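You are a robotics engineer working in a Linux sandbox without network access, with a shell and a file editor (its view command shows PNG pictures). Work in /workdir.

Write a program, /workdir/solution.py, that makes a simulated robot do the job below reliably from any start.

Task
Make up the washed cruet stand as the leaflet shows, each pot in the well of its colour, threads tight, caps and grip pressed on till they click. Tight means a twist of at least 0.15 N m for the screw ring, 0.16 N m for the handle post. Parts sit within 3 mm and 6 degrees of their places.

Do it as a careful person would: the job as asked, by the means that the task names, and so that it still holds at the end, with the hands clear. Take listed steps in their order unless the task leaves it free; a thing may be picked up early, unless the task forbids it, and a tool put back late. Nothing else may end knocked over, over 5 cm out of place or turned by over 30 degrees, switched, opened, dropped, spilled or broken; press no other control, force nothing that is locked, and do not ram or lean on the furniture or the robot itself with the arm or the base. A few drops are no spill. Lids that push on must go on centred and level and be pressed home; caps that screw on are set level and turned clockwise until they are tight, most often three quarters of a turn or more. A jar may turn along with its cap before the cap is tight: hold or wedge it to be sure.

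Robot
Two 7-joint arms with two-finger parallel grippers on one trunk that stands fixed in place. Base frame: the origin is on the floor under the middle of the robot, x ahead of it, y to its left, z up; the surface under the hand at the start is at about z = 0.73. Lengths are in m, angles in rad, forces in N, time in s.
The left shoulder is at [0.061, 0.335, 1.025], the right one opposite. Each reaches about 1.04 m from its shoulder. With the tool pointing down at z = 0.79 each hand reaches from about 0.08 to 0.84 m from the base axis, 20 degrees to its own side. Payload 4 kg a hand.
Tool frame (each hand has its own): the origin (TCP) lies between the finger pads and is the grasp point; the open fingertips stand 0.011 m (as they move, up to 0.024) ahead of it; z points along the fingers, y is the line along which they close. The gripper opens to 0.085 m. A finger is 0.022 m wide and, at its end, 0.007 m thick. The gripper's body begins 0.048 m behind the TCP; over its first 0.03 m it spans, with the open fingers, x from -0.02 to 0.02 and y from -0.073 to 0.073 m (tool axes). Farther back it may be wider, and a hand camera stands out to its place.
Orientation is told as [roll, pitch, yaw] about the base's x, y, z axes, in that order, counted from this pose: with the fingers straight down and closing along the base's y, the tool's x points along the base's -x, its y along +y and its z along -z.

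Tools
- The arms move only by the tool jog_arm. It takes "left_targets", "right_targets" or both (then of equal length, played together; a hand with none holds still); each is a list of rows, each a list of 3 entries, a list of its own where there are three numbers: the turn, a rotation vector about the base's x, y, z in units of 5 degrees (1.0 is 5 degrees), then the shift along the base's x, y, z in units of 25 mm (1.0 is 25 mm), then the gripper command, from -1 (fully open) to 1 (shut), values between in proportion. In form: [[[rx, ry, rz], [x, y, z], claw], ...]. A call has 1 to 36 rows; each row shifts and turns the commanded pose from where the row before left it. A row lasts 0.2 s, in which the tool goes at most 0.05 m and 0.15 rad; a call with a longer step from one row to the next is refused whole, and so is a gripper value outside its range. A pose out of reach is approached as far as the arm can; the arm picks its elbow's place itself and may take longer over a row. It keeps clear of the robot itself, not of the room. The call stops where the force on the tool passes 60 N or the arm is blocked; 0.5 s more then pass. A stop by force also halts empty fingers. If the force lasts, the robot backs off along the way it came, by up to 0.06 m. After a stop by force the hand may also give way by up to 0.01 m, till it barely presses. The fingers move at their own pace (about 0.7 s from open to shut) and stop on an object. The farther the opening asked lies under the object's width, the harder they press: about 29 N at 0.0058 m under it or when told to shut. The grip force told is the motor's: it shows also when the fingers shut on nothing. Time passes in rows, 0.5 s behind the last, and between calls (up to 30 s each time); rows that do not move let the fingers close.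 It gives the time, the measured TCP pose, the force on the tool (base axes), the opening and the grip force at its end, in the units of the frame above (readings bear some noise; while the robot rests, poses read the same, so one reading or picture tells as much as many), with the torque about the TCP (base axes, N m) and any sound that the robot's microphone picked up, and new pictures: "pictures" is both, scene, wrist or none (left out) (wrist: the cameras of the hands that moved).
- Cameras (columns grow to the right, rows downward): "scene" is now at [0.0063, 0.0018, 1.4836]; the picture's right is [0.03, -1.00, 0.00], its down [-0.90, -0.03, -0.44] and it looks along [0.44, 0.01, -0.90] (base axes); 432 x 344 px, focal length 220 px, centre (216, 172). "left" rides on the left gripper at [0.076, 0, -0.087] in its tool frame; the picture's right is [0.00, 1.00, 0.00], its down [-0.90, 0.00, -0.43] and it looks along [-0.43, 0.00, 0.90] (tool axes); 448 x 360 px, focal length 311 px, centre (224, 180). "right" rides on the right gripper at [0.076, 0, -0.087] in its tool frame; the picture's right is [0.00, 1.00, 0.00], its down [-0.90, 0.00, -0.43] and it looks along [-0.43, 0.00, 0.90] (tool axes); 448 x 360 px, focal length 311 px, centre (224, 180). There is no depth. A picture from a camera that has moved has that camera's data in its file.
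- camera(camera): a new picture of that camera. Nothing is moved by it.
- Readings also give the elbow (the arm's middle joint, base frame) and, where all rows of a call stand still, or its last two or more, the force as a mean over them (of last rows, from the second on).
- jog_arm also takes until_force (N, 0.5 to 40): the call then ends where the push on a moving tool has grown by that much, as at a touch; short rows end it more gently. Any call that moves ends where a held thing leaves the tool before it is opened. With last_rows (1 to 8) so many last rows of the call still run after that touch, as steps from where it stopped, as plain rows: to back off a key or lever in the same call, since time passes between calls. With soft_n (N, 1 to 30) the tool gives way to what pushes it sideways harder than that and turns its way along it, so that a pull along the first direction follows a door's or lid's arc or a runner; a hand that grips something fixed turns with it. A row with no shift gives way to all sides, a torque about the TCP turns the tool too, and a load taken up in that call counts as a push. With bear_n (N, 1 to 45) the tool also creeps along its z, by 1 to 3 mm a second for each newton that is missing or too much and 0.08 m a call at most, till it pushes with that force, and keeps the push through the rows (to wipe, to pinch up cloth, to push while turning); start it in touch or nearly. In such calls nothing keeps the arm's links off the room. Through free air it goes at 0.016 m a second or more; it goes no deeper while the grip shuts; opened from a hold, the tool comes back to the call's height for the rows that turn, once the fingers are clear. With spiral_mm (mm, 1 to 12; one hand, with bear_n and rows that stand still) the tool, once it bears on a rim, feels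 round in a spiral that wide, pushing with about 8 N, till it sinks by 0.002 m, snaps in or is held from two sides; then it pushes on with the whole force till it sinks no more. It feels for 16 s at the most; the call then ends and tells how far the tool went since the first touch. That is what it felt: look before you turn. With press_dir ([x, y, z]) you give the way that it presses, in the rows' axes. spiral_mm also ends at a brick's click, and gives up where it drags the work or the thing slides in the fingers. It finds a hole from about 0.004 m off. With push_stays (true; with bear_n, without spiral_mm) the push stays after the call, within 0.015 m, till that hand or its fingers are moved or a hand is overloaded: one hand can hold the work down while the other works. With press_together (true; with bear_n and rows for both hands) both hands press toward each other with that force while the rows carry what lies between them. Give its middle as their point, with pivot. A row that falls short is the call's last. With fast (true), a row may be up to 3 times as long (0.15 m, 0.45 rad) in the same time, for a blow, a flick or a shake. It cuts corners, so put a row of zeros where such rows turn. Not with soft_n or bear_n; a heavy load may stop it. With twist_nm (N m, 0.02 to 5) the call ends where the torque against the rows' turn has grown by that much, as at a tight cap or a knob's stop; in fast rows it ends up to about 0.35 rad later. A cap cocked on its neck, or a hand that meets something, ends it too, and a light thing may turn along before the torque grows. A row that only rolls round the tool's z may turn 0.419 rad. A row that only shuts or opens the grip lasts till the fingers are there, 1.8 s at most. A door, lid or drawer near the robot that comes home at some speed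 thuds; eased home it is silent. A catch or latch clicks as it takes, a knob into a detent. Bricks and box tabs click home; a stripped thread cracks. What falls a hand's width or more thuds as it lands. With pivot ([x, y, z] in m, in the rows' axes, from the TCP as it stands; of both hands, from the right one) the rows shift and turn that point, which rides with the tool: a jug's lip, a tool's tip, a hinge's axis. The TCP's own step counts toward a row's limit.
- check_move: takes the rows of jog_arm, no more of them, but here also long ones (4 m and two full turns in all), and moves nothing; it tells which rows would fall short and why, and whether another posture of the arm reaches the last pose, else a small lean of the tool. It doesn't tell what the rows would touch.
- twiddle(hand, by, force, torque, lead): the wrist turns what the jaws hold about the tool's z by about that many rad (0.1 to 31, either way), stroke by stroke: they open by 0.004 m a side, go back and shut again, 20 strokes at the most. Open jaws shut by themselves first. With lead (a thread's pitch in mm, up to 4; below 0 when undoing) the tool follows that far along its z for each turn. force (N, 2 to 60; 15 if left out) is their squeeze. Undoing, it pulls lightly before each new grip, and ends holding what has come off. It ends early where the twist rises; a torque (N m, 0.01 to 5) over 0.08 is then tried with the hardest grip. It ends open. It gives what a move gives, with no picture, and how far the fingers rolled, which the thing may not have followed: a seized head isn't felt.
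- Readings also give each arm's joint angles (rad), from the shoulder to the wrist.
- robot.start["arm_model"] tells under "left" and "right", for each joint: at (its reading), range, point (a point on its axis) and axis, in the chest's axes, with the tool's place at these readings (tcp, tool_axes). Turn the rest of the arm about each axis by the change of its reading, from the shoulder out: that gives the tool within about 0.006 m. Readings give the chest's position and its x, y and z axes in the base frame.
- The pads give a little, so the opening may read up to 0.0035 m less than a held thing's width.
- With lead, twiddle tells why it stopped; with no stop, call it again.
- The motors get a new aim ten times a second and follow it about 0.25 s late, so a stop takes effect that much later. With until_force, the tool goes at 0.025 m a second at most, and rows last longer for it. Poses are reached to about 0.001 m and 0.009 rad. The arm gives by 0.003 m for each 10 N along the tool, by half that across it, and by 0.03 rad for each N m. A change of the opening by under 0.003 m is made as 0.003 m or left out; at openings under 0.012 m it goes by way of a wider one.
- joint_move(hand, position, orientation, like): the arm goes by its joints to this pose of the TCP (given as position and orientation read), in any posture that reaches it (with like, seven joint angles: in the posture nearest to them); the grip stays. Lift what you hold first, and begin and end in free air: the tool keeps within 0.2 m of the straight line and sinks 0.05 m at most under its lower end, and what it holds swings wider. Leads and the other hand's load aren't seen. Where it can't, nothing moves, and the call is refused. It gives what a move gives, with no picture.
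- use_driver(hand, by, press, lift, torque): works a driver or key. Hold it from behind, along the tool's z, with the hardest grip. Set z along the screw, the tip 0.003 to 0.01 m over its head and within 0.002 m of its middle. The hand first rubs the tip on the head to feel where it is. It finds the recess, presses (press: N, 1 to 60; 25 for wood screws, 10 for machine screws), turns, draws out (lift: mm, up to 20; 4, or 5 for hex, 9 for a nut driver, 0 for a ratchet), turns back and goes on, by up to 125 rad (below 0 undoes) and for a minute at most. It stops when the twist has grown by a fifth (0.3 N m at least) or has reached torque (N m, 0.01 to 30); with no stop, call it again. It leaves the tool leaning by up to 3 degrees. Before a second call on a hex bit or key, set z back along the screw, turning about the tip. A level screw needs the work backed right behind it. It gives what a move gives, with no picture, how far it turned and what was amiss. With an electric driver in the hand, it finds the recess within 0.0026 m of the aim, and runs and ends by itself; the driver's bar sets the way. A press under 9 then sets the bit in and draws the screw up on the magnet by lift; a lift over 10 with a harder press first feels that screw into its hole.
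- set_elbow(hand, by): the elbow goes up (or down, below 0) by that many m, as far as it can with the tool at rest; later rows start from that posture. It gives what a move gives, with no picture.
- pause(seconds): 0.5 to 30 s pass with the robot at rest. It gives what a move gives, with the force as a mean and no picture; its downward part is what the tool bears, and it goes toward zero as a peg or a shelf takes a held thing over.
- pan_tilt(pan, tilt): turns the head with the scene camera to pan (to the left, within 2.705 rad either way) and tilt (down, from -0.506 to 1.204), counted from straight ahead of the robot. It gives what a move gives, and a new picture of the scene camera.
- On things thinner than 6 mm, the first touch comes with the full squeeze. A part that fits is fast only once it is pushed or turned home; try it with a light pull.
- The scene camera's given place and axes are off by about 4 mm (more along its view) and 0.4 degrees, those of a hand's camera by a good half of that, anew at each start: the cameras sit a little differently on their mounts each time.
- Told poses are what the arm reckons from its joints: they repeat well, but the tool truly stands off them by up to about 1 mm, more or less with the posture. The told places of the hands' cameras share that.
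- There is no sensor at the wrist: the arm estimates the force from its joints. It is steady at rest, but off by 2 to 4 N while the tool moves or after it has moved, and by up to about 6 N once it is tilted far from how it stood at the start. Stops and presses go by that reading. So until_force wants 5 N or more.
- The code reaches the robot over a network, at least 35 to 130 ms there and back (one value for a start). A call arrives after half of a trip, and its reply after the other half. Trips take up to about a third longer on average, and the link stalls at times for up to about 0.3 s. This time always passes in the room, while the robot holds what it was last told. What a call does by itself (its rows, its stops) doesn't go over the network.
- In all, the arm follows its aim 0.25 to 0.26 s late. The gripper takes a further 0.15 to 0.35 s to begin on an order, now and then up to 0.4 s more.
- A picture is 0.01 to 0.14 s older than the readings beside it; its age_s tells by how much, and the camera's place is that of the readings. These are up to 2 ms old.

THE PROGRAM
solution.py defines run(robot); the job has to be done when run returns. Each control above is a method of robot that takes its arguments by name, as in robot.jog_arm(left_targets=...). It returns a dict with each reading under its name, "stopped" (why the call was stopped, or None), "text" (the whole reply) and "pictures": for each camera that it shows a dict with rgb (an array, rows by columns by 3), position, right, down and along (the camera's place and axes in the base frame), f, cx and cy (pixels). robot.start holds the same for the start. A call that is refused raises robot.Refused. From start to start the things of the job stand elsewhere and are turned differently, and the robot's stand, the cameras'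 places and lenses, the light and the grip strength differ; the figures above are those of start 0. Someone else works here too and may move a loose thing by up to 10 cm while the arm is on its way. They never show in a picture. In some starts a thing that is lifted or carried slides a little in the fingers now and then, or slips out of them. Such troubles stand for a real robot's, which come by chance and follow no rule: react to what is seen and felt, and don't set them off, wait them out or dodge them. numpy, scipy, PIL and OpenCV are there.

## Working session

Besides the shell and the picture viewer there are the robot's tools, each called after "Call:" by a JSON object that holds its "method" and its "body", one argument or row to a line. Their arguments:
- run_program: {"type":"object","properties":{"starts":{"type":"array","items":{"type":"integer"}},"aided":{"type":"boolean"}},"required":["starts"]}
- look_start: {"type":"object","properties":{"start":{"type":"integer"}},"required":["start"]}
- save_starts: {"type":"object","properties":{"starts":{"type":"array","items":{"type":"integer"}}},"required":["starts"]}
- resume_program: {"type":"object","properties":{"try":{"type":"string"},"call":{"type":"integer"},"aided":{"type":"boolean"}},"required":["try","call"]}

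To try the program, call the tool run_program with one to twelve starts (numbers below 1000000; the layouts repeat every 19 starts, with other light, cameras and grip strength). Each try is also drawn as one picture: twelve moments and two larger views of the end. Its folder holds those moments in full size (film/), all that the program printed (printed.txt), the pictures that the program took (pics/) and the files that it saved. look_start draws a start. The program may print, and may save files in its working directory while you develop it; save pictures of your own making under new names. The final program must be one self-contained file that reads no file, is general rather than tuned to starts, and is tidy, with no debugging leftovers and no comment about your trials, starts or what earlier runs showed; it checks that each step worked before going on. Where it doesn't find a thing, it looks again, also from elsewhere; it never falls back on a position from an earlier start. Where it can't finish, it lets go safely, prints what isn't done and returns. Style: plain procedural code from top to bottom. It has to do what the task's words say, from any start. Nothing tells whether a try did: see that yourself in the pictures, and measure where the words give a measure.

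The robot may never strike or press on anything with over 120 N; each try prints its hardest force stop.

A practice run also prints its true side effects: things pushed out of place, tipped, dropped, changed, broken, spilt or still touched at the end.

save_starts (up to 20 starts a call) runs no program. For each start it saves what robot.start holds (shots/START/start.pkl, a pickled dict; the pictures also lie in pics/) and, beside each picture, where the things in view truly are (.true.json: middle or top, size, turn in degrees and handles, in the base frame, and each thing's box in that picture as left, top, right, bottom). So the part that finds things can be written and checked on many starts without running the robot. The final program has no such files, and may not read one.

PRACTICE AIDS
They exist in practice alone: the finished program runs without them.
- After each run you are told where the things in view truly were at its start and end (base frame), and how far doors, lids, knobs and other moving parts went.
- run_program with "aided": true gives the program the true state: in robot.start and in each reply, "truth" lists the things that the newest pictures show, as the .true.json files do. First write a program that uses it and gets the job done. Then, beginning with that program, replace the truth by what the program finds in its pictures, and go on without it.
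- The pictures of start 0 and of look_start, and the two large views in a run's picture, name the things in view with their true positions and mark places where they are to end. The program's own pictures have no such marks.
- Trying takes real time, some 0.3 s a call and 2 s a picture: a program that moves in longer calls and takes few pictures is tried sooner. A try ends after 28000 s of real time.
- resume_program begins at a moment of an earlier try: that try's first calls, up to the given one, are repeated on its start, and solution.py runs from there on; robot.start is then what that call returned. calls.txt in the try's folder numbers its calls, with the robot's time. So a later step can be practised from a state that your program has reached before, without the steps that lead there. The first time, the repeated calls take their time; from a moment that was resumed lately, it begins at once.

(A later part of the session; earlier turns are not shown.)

```bash
cd /workdir && cat dev/src/55_find.py dev/src/57_parts.py
```

```text
# ---------------------------------------------------------------------------------------------
# Finding the board, the leaflet and the tray
# ---------------------------------------------------------------------------------------------

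def rectangle(half, z):
    return [(sx * half[0], sy * half[1], z) for sx, sy in ((1, 1), (-1, 1), (-1, -1), (1, -1))]


def board_edges(board, view):
    return frame_edges(rectangle(BOARD_HALF, BOARD_Z - TABLE_Z), board, 0.015)


def leaflet_corners():
    return [(LEAFLET_LEAN * k, side * LEAFLET_HALF, LEAFLET_HEIGHT * k)
            for k, side in ((0, 1), (0, -1), (1, -1), (1, 1))]


def leaflet_edges(leaflet, view):
    return frame_edges(leaflet_corners(), leaflet, 0.012)


def tray_edges(tray, view):
    """The rims of the wells, and the plate's upper edges where they stand out from the board."""
    plate = frame_edges(rectangle(TRAY_HALF, TRAY_TOP), tray, 0.004)
    away = (np.cross(plate[1], UP) * (view.eye - plate[0])).sum(axis=1) < 0
    points, tangents, weights = joined([round_edges(well, view) for well in wells_of(tray)])
    top = points[:, 2] > tray.foot[2] + WELL_RIM - 0.001
    return joined([tuple(a[away] for a in plate), (points[top], tangents[top], weights[top])])


def thinned(edges, count):
    every = max(1, len(edges[0]) // count)
    return edges[0][::every], edges[1][::every], every * edges[2][::every]


def search_slab(views, edges_of, middle, shifts, yaws):
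    """The place and yaw at which a flat thing's edges match the views best."""
    best = None
    for yaw in yaws:
        slab = Thing(foot=middle, yaw=yaw)
        scores = sum(scan(view, thinned(edges_of(slab, view), 120), shifts) for view in views)
        if best is None or scores.max() > best[0]:
            best = scores.max(), Thing(foot=middle + shifts[scores.argmax()], yaw=yaw)
    return best[1]


def fit_slab(slab, views, edges_of, things=(), reaches=(4, 3, 2, 2)):
    """Refines a flat thing's place and yaw; gives the share of its edges that are matched."""
    sights = [(view, unhidden(edges_of(slab, view), view, things)) for view in views]
    move, share, weight = align(sights, slab.foot, [0.01, 0.01, 0, 0, 0, 0.05], reaches)
    slab.foot, slab.yaw = slab.foot + move[:3], slab.yaw + move[5]
    return share * min(1.0, weight / 100)


def search_board(view):
    """The board is the patch of its size that is warmer in colour than the table round it."""
    warmth = np.log((view.image[..., 0] + 6) / (view.image[..., 2] + 6))
    middle = Thing(foot=np.array([0.52, 0.03, TABLE_Z]), yaw=0.0)
    points, tangents, _ = frame_edges(rectangle(BOARD_HALF, 0.004), middle, 0.04)
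    shifts, inward = grid(0.25, 0.4, 0.008), 0.012 * np.cross(UP, tangents)
    inner, outer = [sample(warmth, project(view, shifts[:, None] + points + side * inward))
                    for side in (1, -1)]
    scores = np.clip(inner - outer, -0.2, 0.2).sum(axis=1)
    return search_slab([view], board_edges, middle.foot + shifts[scores.argmax()],
                       grid(0.012, 0.03, 0.003), np.linspace(-0.12, 0.12, 13))


def find_furniture(job, view):
    """Board, leaflet and tray in the head's picture; gives the poorest of their matches."""
    job.board = search_board(view)
    job.leaflet = search_slab([view], leaflet_edges, job.board.foot + [0.25, 0, 0],
                              grid(0.12, 0.3, 0.006), np.linspace(-0.4, 0.4, 21))
    job.tray = search_slab([view], tray_edges, np.array([*job.board.foot[:2], BOARD_Z]),
                           grid(0.15, 0.33, 0.006), np.arange(80) * np.pi / 40)
    return min(fit_slab(job.board, [view], board_edges), fit_slab(job.tray, [view], tray_edges),
               fit_slab(job.leaflet, [view], leaflet_edges))


def calibrate(job, views):
    """Fits the tray and the hand cameras' places on their mounts to views from several sides."""
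    spread = np.array([0.002] * 3 + [0.004] * 3)
    spread = np.r_[spread, spread, 0.02, 0.02, 0.0007, 0.05, np.full(3 * len(views), 0.0003)]
    fitted, start = np.zeros(len(spread)), copy_of(job.tray)
    for reach in (6, 5, 4, 3, 2, 2, 2):
        found = []
        for k, view in enumerate(views):
            points, tangents, weights = unhidden(tray_edges(job.tray, view), view, [])
            if len(points) < 20:
                continue
            points = points + fitted[16 + 3 * k:19 + 3 * k] + fitted[14] * UP
            offsets, clear, pull = edge_offsets(view, points, tangents, reach)
            rows, mount = np.zeros((len(points), len(spread))), 6 * HANDS.index(view.camera)
            rows[:, mount:mount + 3] = -pull @ view.axes.T
            rows[:, mount + 3:mount + 6] = -np.cross(points - view.eye, pull) @ view.axes.T
            rows[:, 12:15] = rows[:, 16 + 3 * k:19 + 3 * k] = pull
            rows[:, 15] = np.cross(points - job.tray.foot, pull)[:, 2]
            found.append((rows, offsets, clear * weights))
        fitted += robust_step(*joined(found), spread, fitted, reach)
        job.tray.foot, job.tray.yaw = start.foot + [*fitted[12:14], 0], start.yaw + fitted[15]
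        job.mounts = dict(zip(HANDS, fitted[:12].reshape(2, 6)))
        for view in views:
            remount(view, job.mounts[view.camera])


# ---------------------------------------------------------------------------------------------
# Finding the parts. A part has a shape, a colour, a foot and an axis.
# ---------------------------------------------------------------------------------------------

LEVEL = 0.12  # a part that leans less than this stands upright


@lru_cache(maxsize=None)
def balance_point(shape):
    """The height of a shape's centre of mass over its foot."""
    filled = solid(shape) @ (np.arange(160) + 0.5)
    return (filled @ np.arange(len(filled)) / filled.sum() - 8) / 4000


@lru_cache(maxsize=None)
def rests(shape):
    """The angles from upright at which a shape lies still on level ground."""
    profile = np.array(PROFILES[shape], np.float32)
    hull = cv2.convexHull(np.vstack([profile, profile * np.float32([-1, 1])]))[:, 0]
    centre, angles = np.array([0, 1000 * balance_point(shape)]), []
    for a, b in zip(hull, np.roll(hull, -1, axis=0)):
        if (a + b)[0] >= 0 and (centre - a) @ unit(b - a) > 1 and (centre - b) @ unit(a - b) > 1:
            angles.append(float(np.arccos(np.clip(unit(b - a)[0], -1, 1))))
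    return sorted(angles)


def middle_of(part):
    return part.foot + part.axis * HEIGHT[part.shape] / 2


def tilt_of(part):
    return angle_between(part.axis, UP)


def ground_under(job, points):
    local = np.abs((points - job.board.foot) @ turn_z(job.board.yaw))[..., :2]
    return np.where((local < BOARD_HALF).all(axis=-1), BOARD_Z, TABLE_Z)


def laid(shape, centre, polar, azimuth):
    """A shape that rests on the level of a point, with its middle over that point."""
    axis = turn_z(azimuth) @ turn_y(polar) @ UP
    lowest = min(z * np.cos(polar) - r * np.sin(polar) for r, z in PROFILES[shape]) / 1000
    foot = centre - (axis - axis[2] * UP) * HEIGHT[shape] / 2 - lowest * UP
    return Thing(shape=shape, foot=foot, axis=axis)


def sees(view, points):
    """Which of the points lie in the picture, clear of the fingers."""
    return sample(view.free, project(view, points)) > 0.9


def views_of(views, point, most=4):
    """The nearest views in which the surroundings of a point show."""
    about = point + grid(0.012, 0.012, 0.012)
    showing = [view for view in views if sees(view, about).mean() > 0.6]
    return sorted(showing, key=lambda view: distance(view.eye, point))[:most]


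def tones(view, pixels):
    """Median log red/green, blue/green and brightness at some pixels."""
    r, g, b = np.median(np.log(sample(view.image, pixels) + 6), axis=0)
    return np.array([r - g, b - g, (r + g + b) / 3])


def colour_fits(job, part, views):
    """For each colour, how well it suits what the views show of a part (0 at best)."""
    found = []
    for view in views:
        if view.board is None:
            points = job.board.foot + (BOARD_Z - TABLE_Z) * UP + grid(0.16, 0.44, 0.02)
            points = points[sees(view, points) & (slab_gap(job.tray, TRAY_HALF, 1, points) > 0.02)]
            view.board = tones(view, project(view, points)) if len(points) > 5 else np.nan
        points = unhidden(round_edges(part, view), view, [])[0]
        if len(points) > 5 and np.isfinite(view.board).all():
            pixels = project(view, 0.72 * points + 0.28 * points.mean(axis=0))
            found.append(tones(view, pixels) - view.board)
    seen = np.median(found, axis=0) if found else None
    return {colour: -np.log1p((((seen - mean) / spread) ** 2).sum() / 4) if found else 0.0
            for colour, (mean, spread) in COLOURS.items()}


def fit_part(part, views, others=(), level=False, reaches=(4, 3, 2)):
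    """Refines a part's pose. Notes the share of its edges that are matched, and a score that
    grows with their length."""
    for stage in (reaches[:-1], reaches[-1:]):
        sights = [(view, unhidden(round_edges(part, view), view, others)) for view in views]
        spread = [0.005, 0.005] + ([0.0005, 0, 0, 0] if level else [0.004, 0.15, 0.15, 0.15])
        pivot = middle_of(part)
        move, share, weight = align(sights, pivot, spread, stage)
        part.foot = pivot + move[:3] + turn(move[3:]) @ (part.foot - pivot)
        part.axis = turn(move[3:]) @ part.axis
    part.share = share * min(1.0, weight / 15)
    part.score = (part.share - 0.25) * np.sqrt(weight / len(views))
    return part


def busy_spots(job, views, centre, half, known):
    """Spots of an area round which the views show bent edges that nothing known explains."""
    points = np.array([*centre[:2], BOARD_Z + 0.012]) + grid(*half, 0.005)
    total, count = np.zeros(len(points)), np.zeros(len(points))
    bulks = [job.tray.foot + np.array(rectangle(TRAY_HALF, 0) + rectangle(TRAY_HALF, WELL_RIM))
             @ turn_z(job.tray.yaw).T,
             job.leaflet.foot + np.array(leaflet_corners()) @ turn_z(job.leaflet.yaw).T]
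    bulks += [skin(part) for part in known]
    for view in views:
        unexplained = view.free.copy()
        for corners in bulks:
            blot(unexplained, project(view, corners), 4)
        field = view.field[..., :2] * unexplained[..., None]
        field *= np.clip(3 * np.linalg.norm(field, axis=2) - 0.8, 0, 1)[..., None]
        size = 0.01 * view.f / (view.eye[2] - BOARD_Z)
        blurred = cv2.GaussianBlur(np.dstack([field, np.linalg.norm(field, axis=2)]), (0, 0), size)
        bent = size * (blurred[..., 2] - np.linalg.norm(blurred[..., :2], axis=2))
        pixels = project(view, points)
        shows = sample(cv2.GaussianBlur(unexplained, (0, 0), size / 2), pixels) > 0.6
        total += shows * np.log(sample(bent, pixels) + 0.1)
        count += shows
    busy = (np.exp(total / np.maximum(count, 1)) - 0.1) * (count > 0)
    busy = busy.reshape(len(np.unique(points[:, 0])), -1)
    peaks = ((busy == cv2.dilate(busy, np.ones((9, 9)))) & (busy > 0.35)).ravel()
    return points[peaks][np.argsort(-busy.ravel()[peaks])]


def guesses(job, views, spot, shape, polars):
    """A shape's pose near a spot that suits the views best, for each of some angles from upright."""
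    found = []
    for polar in polars:
        lying = 0.8 < polar < 3
        reach = 0.015 + min(HEIGHT[shape], 0.1) * (0.45 if polar == 0 or lying else 0.2)
        shifts = grid(reach, reach, 0.003)
        if not 0 < polar < 0.8:
            shifts[:, 2] = ground_under(job, spot + shifts) - TABLE_Z
        count = int(max(14, 300 * HEIGHT[shape])) if lying else 8 if 0 < polar < 3 else 1
        tried = [laid(shape, np.array([*spot[:2], TABLE_Z]), polar, 2 * np.pi * k / count)
                 for k in range(count)]
        for part in tried:
            edges = [thinned(round_edges(part, view), 40) for view in views]
            scores = sum(scan(view, e, shifts) for view, e in zip(views, edges))
            part.score = scores.max() / np.sqrt(len(views) * sum(e[2].sum() for e in edges))
            part.foot = part.foot + shifts[scores.argmax()]
        found.append(max(tried, key=lambda part: part.score))
    return found


def kind_of(part):
    return part.shape, part.colour


def loose(job):
    """The parts that are neither in a hand nor in their places."""
    return [part for part in job.parts if part.step is None and part not in job.held.values()]


def weigh(job, guess, views, kinds, others, level):
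    """Fits a guessed part to the views and gives it in each colour that its shape comes in."""
    part = fit_part(Thing(shape=guess.shape, foot=guess.foot, axis=guess.axis, views=views),
                    views, others, level)
    if not level and tilt_of(part) < LEVEL:
        under = np.r_[middle_of(part)[:2], ground_under(job, middle_of(part))]
        return weigh(job, laid(part.shape, under, 0.0, 0.0), views, kinds, others, True)
    points = skin(part)
    afloat = abs(ground_gap(job, points).min())
    if min(abs(tilt_of(part) - polar) for polar in rests(part.shape)) > 0.2:
        propped = np.ptp(ground_under(job, points)) > 0 or any(
            part_gap(other, points).min() < 0.004 for other in others)
        part.score -= 0.0 if propped or slab_gap(job.tray, TRAY_HALF, 1, points).min() < 0.004 else 1.5
    part.score -= np.interp(tilt_of(part), [0, 0.01, 2.3, 2.8], [0, 0.5, 0.6, 1.2])
    part.score -= min(1.0, 150 * max(0, afloat - 0.003))
    fits = colour_fits(job, part, views)
    return [copy_of(part, colour=colour, score=part.score + 0.7 * fits[colour])
            for shape, colour in kinds if shape == part.shape]


def explain(job, views, spot, kinds, others):
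    """The ways in which a part of one of the kinds could be what the views show at a spot."""
    views = views_of(views, spot)
    if not views:
        return []
    fits = colour_fits(job, Thing(shape='sifter', foot=spot - 0.006 * UP, axis=UP), views)
    liking = {shape: max(fits[c] for s, c in kinds if s == shape) for shape, _ in kinds}

    def best_of(guessed, count):
        return sorted(guessed, key=lambda part: -part.score - 0.5 * liking[part.shape])[:count]

    standing = best_of([guesses(job, views, spot, shape, [0.0])[0] for shape in liking], 5)
    found = [o for part in standing for o in weigh(job, part, views, kinds, others, True)]
    best = max(found, key=lambda part: part.score)
    inland = slab_gap(job.board, BOARD_HALF, 1, best.foot[None])[0] < -0.012
    if best.share < (0.55 if inland else 0.8):
        toppled = [part for shape in liking if liking[shape] > max(fits.values()) - 1.2
                   for part in guesses(job, views, spot, shape, [0.35, 0.65] + rests(shape)[1:])]
        found += [o for part in standing[:2] + best_of(toppled, 6)
                  for o in weigh(job, part, views, kinds, others, False)]
    return found


def overlap(a, b):
    return min(part_gap(a, middle_of(b)[None])[0] - 0.004, part_gap(a, skin(b)).min() + 0.005) < 0


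def still_there(job, part, views):
    trial = fit_part(copy_of(part), views, located(job, [part]), level=True)
    return trial.share > 0.2 and distance(trial.foot, part.foot) < 0.004


def assign(options, needs, known):
    """Gives the best options to the parts that are astray; needs holds the score each must have."""
    chosen = {}
    for option in sorted(options, key=lambda option: -option.score):
        ways = {part: 0.0 if part.foot is None else distance(part.foot, option.foot)
                for part in needs if part not in chosen and kind_of(part) == kind_of(option)
                and option.score > needs[part]}
        if ways and min(ways.values()) < 0.16 and not any(
                overlap(option, other) for other in known + list(chosen.values())):
            chosen[min(ways, key=ways.get)] = option
    return chosen


def take_stock(job, views, centre, half):
    """Checks the loose parts against new views, and looks in an area for those that are astray.
    Gives the parts that have left their places and were not found."""
    needs, gone = {}, []
    for part in loose(job):
        showing = [] if part.foot is None else views_of(views, middle_of(part))
        if showing and still_there(job, part, showing):
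            part.views = views_of(part.views + showing, middle_of(part))
        else:
            needs[part] = 0.5 if showing or part.foot is None else 2.0
            gone += [part] if showing else []
    known, kinds = located(job, gone), sorted({kind_of(part) for part in needs})
    options, tried, chosen = [], [], {}
    for _ in range(4 if needs else 0):
        sure = known + [option for option in chosen.values() if option.score > 1.5]
        spots = [spot for spot in busy_spots(job, views, centre, half, sure)[:40]
                 if all(distance(spot, other) > 0.01 for other in tried)]
        if not spots:
            break
        tried += spots
        options += [option for spot in spots for option in explain(job, views, spot, kinds, sure)]
        chosen = assign(options, needs, known)
    for part, option in chosen.items():
        vars(part).update(vars(option))
    return [part for part in gone if part not in chosen]


def settle(job, part):
    """Works out afresh, from the nearest views of a part, what it is and how it lies."""
    others, kinds = located(job, [part]), sorted({kind_of(other) for other in loose(job)})
    spot = np.array([*middle_of(part)[:2], BOARD_Z + 0.012])
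    options = explain(job, part.views, spot, kinds, others)
    options += weigh(job, part, part.views, kinds, others, tilt_of(part) < 0.01)
    best = max((option for option in options if overlap(option, part)), default=None,
               key=lambda option: option.score + 0.3 * (kind_of(option) == kind_of(part)))
    if best is not None and kind_of(best) == kind_of(part) and best.score > 0.2:
        vars(part).update(vars(best))
        return
    lose(part)
    if best is not None and best.score > 1.0:
        vars(min((other for other in loose(job) if kind_of(other) == kind_of(best)),
                 key=lambda other: other.score)).update(vars(best))
    raise Trouble('the %s is not where it was taken to be' % part.shape)


def lose(part, near=None):
    part.last_seen = part.foot if near is None else near
    part.foot, part.views, part.score = None, [], 0.0
```

```bash
cd /workdir && cat dev/src/60_look.py dev/src/70_plan.py
```

```text
# ---------------------------------------------------------------------------------------------
# Looking
# ---------------------------------------------------------------------------------------------

def view_of(job, hand, point, heading, height=0.0):
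    """A hand's view of a point from a little way off, looking in about the given direction."""
    arm = job.arms[hand]
    park(job, other_hand(hand))
    inward = bearing(arm, point) + np.pi
    R = tool_axes(inward + np.clip(wrap(heading - inward), -2.3, 2.3))
    p = np.array([*point[:2], height]) + 0.045 * R[:, 0]
    p[0] = max(p[0], 0.27)
    while leaflet_gap(job.leaflet, hand_at(raised(job, hand, p, R), R, FULL_OPEN)).min() < 0.03:
        p[0] -= 0.02
    if job.claw[hand] < FULL_OPEN:
        high = raised(job, hand, *job.aim[hand])
        move(job, hand, straight(job.aim[hand], high) + [FULL_OPEN])
    return travel(job, hand, p, R, look=True)


def survey_views(job, variant):
    """Each hand goes along its half of the board and back, looking the way it goes."""
    views, rng = [], np.random.default_rng(variant)
    for hand, side in zip(HANDS, (1, -1)):
        for x, y, heading in ((-0.04, 0.50, -1.6), (0.04, 0.32, -1.6), (-0.04, 0.10, -1.6),
                              (0.0, 0.02, np.pi), (0.03, 0.0, 1.7), (-0.04, 0.22, 1.6),
                              (0.04, 0.42, 1.6)):
            x, y, heading = (x, y, heading) + (variant > 0) * rng.uniform(-1, 1, 3) * (0.1, 0.1, 0.7)
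            views.append(view_of(job, hand, job.board.foot + [x, side * y, 0], side * heading, 0.98))
    return views


def take_stock_of_table(job, views):
    for part in take_stock(job, views, job.board.foot + [0.06, 0, 0], (0.25, 0.68)):
        lose(part)


def first_look(job):
    """Finds the furniture with the head's camera, and then everything with those of the hands."""
    for hand in HANDS:
        park(job, hand)
    for variant, (pan, tilt) in enumerate(((0.0, 1.05), (0.25, 0.95), (-0.25, 1.15))):
        picture = ask(job, 'pan_tilt', pan=pan, tilt=tilt)['pictures']['scene']
        if find_furniture(job, make_view(picture, 'scene')) < 0.3:
            continue
        views, rough = survey_views(job, variant), job.tray
        job.tray = search_slab(views, tray_edges, rough.foot, grid(0.03, 0.03, 0.002),
                               rough.yaw + np.linspace(-0.04, 0.04, 5))
        calibrate(job, views)
        if fit_slab(job.tray, views, tray_edges) < 0.4:
            continue
        job.board = search_slab(views, board_edges, job.board.foot, grid(0.045, 0.03, 0.002),
                                job.board.yaw + np.linspace(-0.05, 0.05, 13))
        job.leaflet.foot = job.leaflet.foot + job.tray.foot - rough.foot
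        fit_slab(job.board, views, board_edges)
        fit_slab(job.leaflet, views, leaflet_edges, reaches=(12, 8, 5, 3))
        take_stock_of_table(job, views)
        return
    raise Trouble('the board with the tray and the leaflet was not found')


def nearer_hand(job, point):
    return min(HANDS, key=lambda hand: abs(distance(job.arms[hand].shoulder[:2], point[:2]) - 0.45)
               + 0.08 * is_parked(job, hand))


def look_round(job, point):
    """Views of a point from two sides."""
    hand = nearer_hand(job, point)
    inward = bearing(job.arms[hand], point) + np.pi
    side = 1 if job.now[hand + '_joint angles'][6] * job.arms[hand].senses[6] < 0 else -1
    return [view_of(job, hand, point, inward + side * by) for by in (1.1, -1.1)]


def check_on(job, part, views):
    """Takes stock round a part that is to be picked up, and refines its pose."""
    if part in take_stock(job, views, middle_of(part), (0.15, 0.15)):
        lose(part)
        raise Trouble('the %s has been moved' % part.shape)
    settle(job, part)


def find_part(job, step):
    """A loose part for a step. One that is lost is sought where it was, and then all over."""
    for variant in range(5):
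        parts = [part for part in loose(job) if kind_of(part) == (step.shape, step.colour)]
        found = [part for part in parts if part.foot is not None]
        if found:
            seat = on_tray(job.tray, step.spot)
            return min(found, key=lambda part: distance(part.foot, seat) + tilt_of(part))
        if variant == 0 and parts[0].last_seen is not None:
            take_stock(job, look_round(job, parts[0].last_seen), parts[0].last_seen, (0.2, 0.2))
        elif 0 < variant < 4:
            job.surveys += 1
            views = survey_views(job, job.surveys)
            follow_tray(job, views)
            take_stock_of_table(job, views)
    return None


def seated(job):
    return [part for part in job.parts if part.step is not None]


def follow_tray(job, views):
    """Refits the tray, with what stands in it, to new views; gives whether it was found."""
    def stand_edges(tray, view):
        parts = [Thing(shape=part.shape, foot=on_tray(tray, part.step.spot, part.step.height),
                       axis=UP) for part in seated(job)]
        edges = [unhidden(tray_edges(tray, view), view, parts + located(job, seated(job)))]
        for part in parts:
            points, tangents, weights = unhidden(round_edges(part, view), view,
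                                                 [other for other in parts if other is not part])
            edges.append((points, tangents, 0.3 * weights))
        return joined(edges)

    tray = copy_of(job.tray)
    share = fit_slab(tray, views, stand_edges)
    if share < 0.4:
        moved = search_slab(views, stand_edges, tray.foot, grid(0.13, 0.13, 0.003),
                            tray.yaw + np.linspace(-0.6, 0.6, 41))
        tray, share = max((tray, share), (moved, fit_slab(moved, views, stand_edges)),
                          key=lambda found: found[1])
    if share < 0.25:
        return False
    job.tray = tray
    for part in seated(job):
        part.foot = on_tray(tray, part.step.spot, part.step.height)
    return True


def fit_in_hand(job, hand, view):
    """Refits a held part's pose between the fingers, and then blots it out of the view.
    Gives whether it showed there."""
    part, (p, R) = job.held[hand], pose(job, hand)
    inside = copy_of(view, eye=(view.eye - p) @ R, axes=view.axes @ R)
    slides, fits = grid(0.012, 0.012, 0.001)[:, [0, 2, 1]], []
    for swing in (0.0, -0.15, 0.15, -0.3, 0.3):
        held = Thing(shape=part.shape, foot=turn_y(swing) @ part.grip_foot,
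                     axis=turn_y(swing) @ part.grip_axis)
        edges = unhidden(round_edges(held, inside), inside, [])
        scores = scan(inside, edges, slides) / edges[2].sum() - 8 * np.linalg.norm(slides, axis=1)
        held.foot = held.foot + slides[scores.argmax()]
        for reaches in ((4, 3), (2, 2)):
            sight, pivot = (inside, unhidden(round_edges(held, inside), inside, [])), middle_of(held)
            step, share, _ = align([sight], pivot, [0.002, 0.0004, 0.0007, 0.003,
                                                    0.05 if swing else 0.012, 0], reaches)
            held.foot = pivot + step[:3] + turn(step[3:]) @ (held.foot - pivot)
            held.axis = turn(step[3:]) @ held.axis
        fits.append((share - 0.06 * (swing != 0), held))
    share, held = max(fits, key=lambda fit: fit[0])
    if share > 0.2:
        part.grip_foot, part.grip_axis = held.foot, unit(held.axis * [1, 0, 1])
    blot(view.free, project(inside, part_points(part.shape, part.grip_foot, part.grip_axis)), 4)
    view.soft *= view.free[..., None]
    return share > 0.2


# ---------------------------------------------------------------------------------------------
# Choosing how to take hold of a part and where to put it. A hold has a hand, a pose and a cost.
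# ---------------------------------------------------------------------------------------------

SPARE = 0.014  # how much wider than a part the fingers open to pass it


def hold_cost(job, hand, p, R, width, but):
    """How awkward and how cramped a hand is at a pose; inf where it cannot be."""
    arm = job.arms[hand]
    cost = max(strain(arm, p, R), strain(arm, p + 0.035 * UP, R))
    if cost == np.inf or ground_gap(job, hand_at(p, R, width)).min() < 0.0015:
        return np.inf
    spare = room(job, hand_at(p, R, width + SPARE), but)
    return np.inf if spare < 0.002 else cost + 300 * max(0.0, 0.012 - spare)


def holds_about(job, hand, centre, p, R, width, but=()):
    """A tool pose, given about a point, turned all round that point: the best holds first."""
    holds = [Thing(hand=hand, yaw=yaw, p=centre + turn_z(yaw) @ p, R=turn_z(yaw) @ R, width=width)
             for yaw in np.arange(36) * np.pi / 18]
    for hold in holds:
        hold.cost = (hold_cost(job, hand, hold.p, hold.R, width, but)
                     + 0.15 * np.linalg.norm(turn_vector(hold.R @ job.aim[hand][1].T)))
    return sorted(holds, key=lambda hold: hold.cost)


def from_above(job, hand, shape, foot, but):
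    """The best hold on a standing part."""
    tips, width = GRASP[shape]
    return holds_about(job, hand, foot, (tips + tip_reach(width)) * UP, TOOL_DOWN, width, but)[0]


def resting(part, polar):
    """A held part as it would rest at an angle from upright on the origin, and the tool's pose."""
    held_at = np.arctan2(-part.grip_axis[0], -part.grip_axis[2])
    R = tool_axes(0.0, np.copysign(polar, held_at) - held_at)
    lying = laid(part.shape, np.zeros(3), polar, 0.0 if held_at >= 0 else np.pi)
    return lying, lying.foot - R @ part.grip_foot, R


def slanted_grips(part):
    """Ways in which the fingers fit round a shape, each with the angle from upright at which it
    could then be put down. The nearer to upright that is, the less it costs."""
    profile, balance = np.array(PROFILES[part.shape]) / 1000, balance_point(part.shape)
    bands = [(2 * a[0], a[1], b[1]) for a, b in zip(profile, profile[1:])
             if a[0] == b[0] and b[1] - a[1] > 0.005]
    for (width, lo, hi), lean, depth in product(bands, np.radians(np.arange(-130, 131, 10)),
                                                (0.012, 0.007, 0.003)):
        at = np.clip(balance + 0.005, min(lo + 0.008, (lo + hi) / 2), max(hi - 0.008, (lo + hi) / 2))
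        R = tool_axes(0.0, lean)
        p = at * UP + (depth - tip_reach(width)) * R[:, 2]
        held = Thing(shape=part.shape, foot=np.zeros(3), axis=UP, grip_foot=-p @ R, grip_axis=R[2])
        if min(part_gap(held, hand_at(p, R, width + w)).min() for w in (0.004, SPARE)) < 0.0012:
            continue
        for polar in rests(part.shape)[:-1]:
            _, down, axes = resting(held, polar)
            if axes[2, 2] < -0.45 and hand_at(down, axes, width)[:, 2].min() > 0.003:
                cost = 1.5 * np.arccos(-axes[2, 2]) ** 2 + 60 * (0.012 - depth) + 20 * abs(at - balance)
                cost += (polar > 0) * (4 + 2 * polar + 4 * (polar > tilt_of(part) - 0.3))
                yield Thing(p=p, R=R, width=width, polar=polar, cost=cost)


def any_hold(job, part):
    """The best hold on a part, however it lies, for putting it down nearer to upright."""
    frame = turn_z(np.arctan2(part.axis[1], part.axis[0])) @ turn_y(tilt_of(part))
    holds = []
    for grip, spin in product(slanted_grips(part), np.arange(24) * np.pi / 12):
        axes = frame @ turn_z(spin)
        R = axes @ grip.R
        if R[2, 2] < -0.45 and abs(R[2, 1]) < 0.3:
            holds.append(copy_of(grip, p=part.foot + axes @ grip.p, R=R, cost=grip.cost
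                                 + 1.5 * np.arccos(min(1, -R[2, 2])) ** 2 + 3 * abs(R[2, 1])))
    best = Thing(cost=np.inf)
    for hold, hand in product(sorted(holds, key=lambda hold: hold.cost), HANDS):
        if hold.cost < best.cost:
            cost = hold.cost + hold_cost(job, hand, hold.p, hold.R, hold.width, [part])
            best = copy_of(hold, hand=hand, cost=cost) if cost < best.cost else best
    return best


def below(job, step):
    """The parts that are already on a step's spot."""
    return [part for part in seated(job) if part.step.spot == step.spot]


def seating_costs(job, step):
    seat = on_tray(job.tray, step.spot, step.height)
    return {hand: from_above(job, hand, step.shape, seat, below(job, step)).cost for hand in HANDS}


def choose_hold(job, part, step):
    """A hold that takes a part straight to its seat (its polar is None), or else one that takes
    it to a better place first."""
    best = Thing(cost=np.inf)
    if tilt_of(part) < LEVEL:
        for hand, cost in seating_costs(job, step).items():
            hold = from_above(job, hand, part.shape, part.foot, [part])
            cost += hold.cost + 0.4 * is_parked(job, hand)
            best = copy_of(hold, cost=cost, polar=None) if cost < best.cost else best
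    best = best if best.cost < 7 else any_hold(job, part)
    if best.cost == np.inf:
        raise Trouble('neither hand has room to take the %s' % part.shape)
    return best


def free_place(job, hand, polar, step):
    """The best hold for putting the held part down on a free piece of the board, where a hand
    can take it on from."""
    part, seating = job.held[hand], seating_costs(job, step)
    lying, p, R = resting(part, polar)
    spots = job.board.foot + (BOARD_Z - TABLE_Z) * UP + grid(0.125, 0.40, 0.025)
    spare = np.min([slab_gap(job.tray, TRAY_HALF, 1, spots)]
                   + [part_gap(other, spots + 0.02 * UP) for other in located(job)], axis=0)
    spare -= np.abs(skin(lying)[:, 0]).max()
    spots, spare = spots[spare > 0.015], spare[spare > 0.015]

    def ease(taker, point, axes):
        return min(strain(job.arms[taker], point, axes @ tool_axes(yaw))
                   for yaw in (0.0, np.pi))

    costs = [50 * max(0.0, 0.055 - gap) + distance(spot[:2], job.aim[hand][0][:2])
             + ease(hand, spot + 0.1 * UP, np.eye(3)) + min(
                 seating[taker] + ease(taker, spot + p[2] * UP, np.eye(3)) for taker in HANDS)
             for spot, gap in zip(spots, spare)]
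    best = Thing(cost=np.inf)
    for k in np.argsort(costs)[:60:3]:
        if costs[k] < best.cost or best.cost == np.inf:
            for hold in holds_about(job, hand, spots[k], p, R, part.width):
                hold.cost += min(costs[k], 50)
                if polar > 0:
                    axis = turn_z(hold.yaw) @ lying.axis
                    again = turn_z(np.arctan2(axis[1], axis[0])) @ turn_y(polar / 2)
                    hold.cost += min(20, *(ease(h, spots[k] + 0.03 * UP, again) for h in HANDS))
                best = copy_of(hold, spot=spots[k]) if hold.cost < best.cost else best
    if best.cost == np.inf:
        raise Trouble('there is no free place for the %s' % part.shape)
    return best
```

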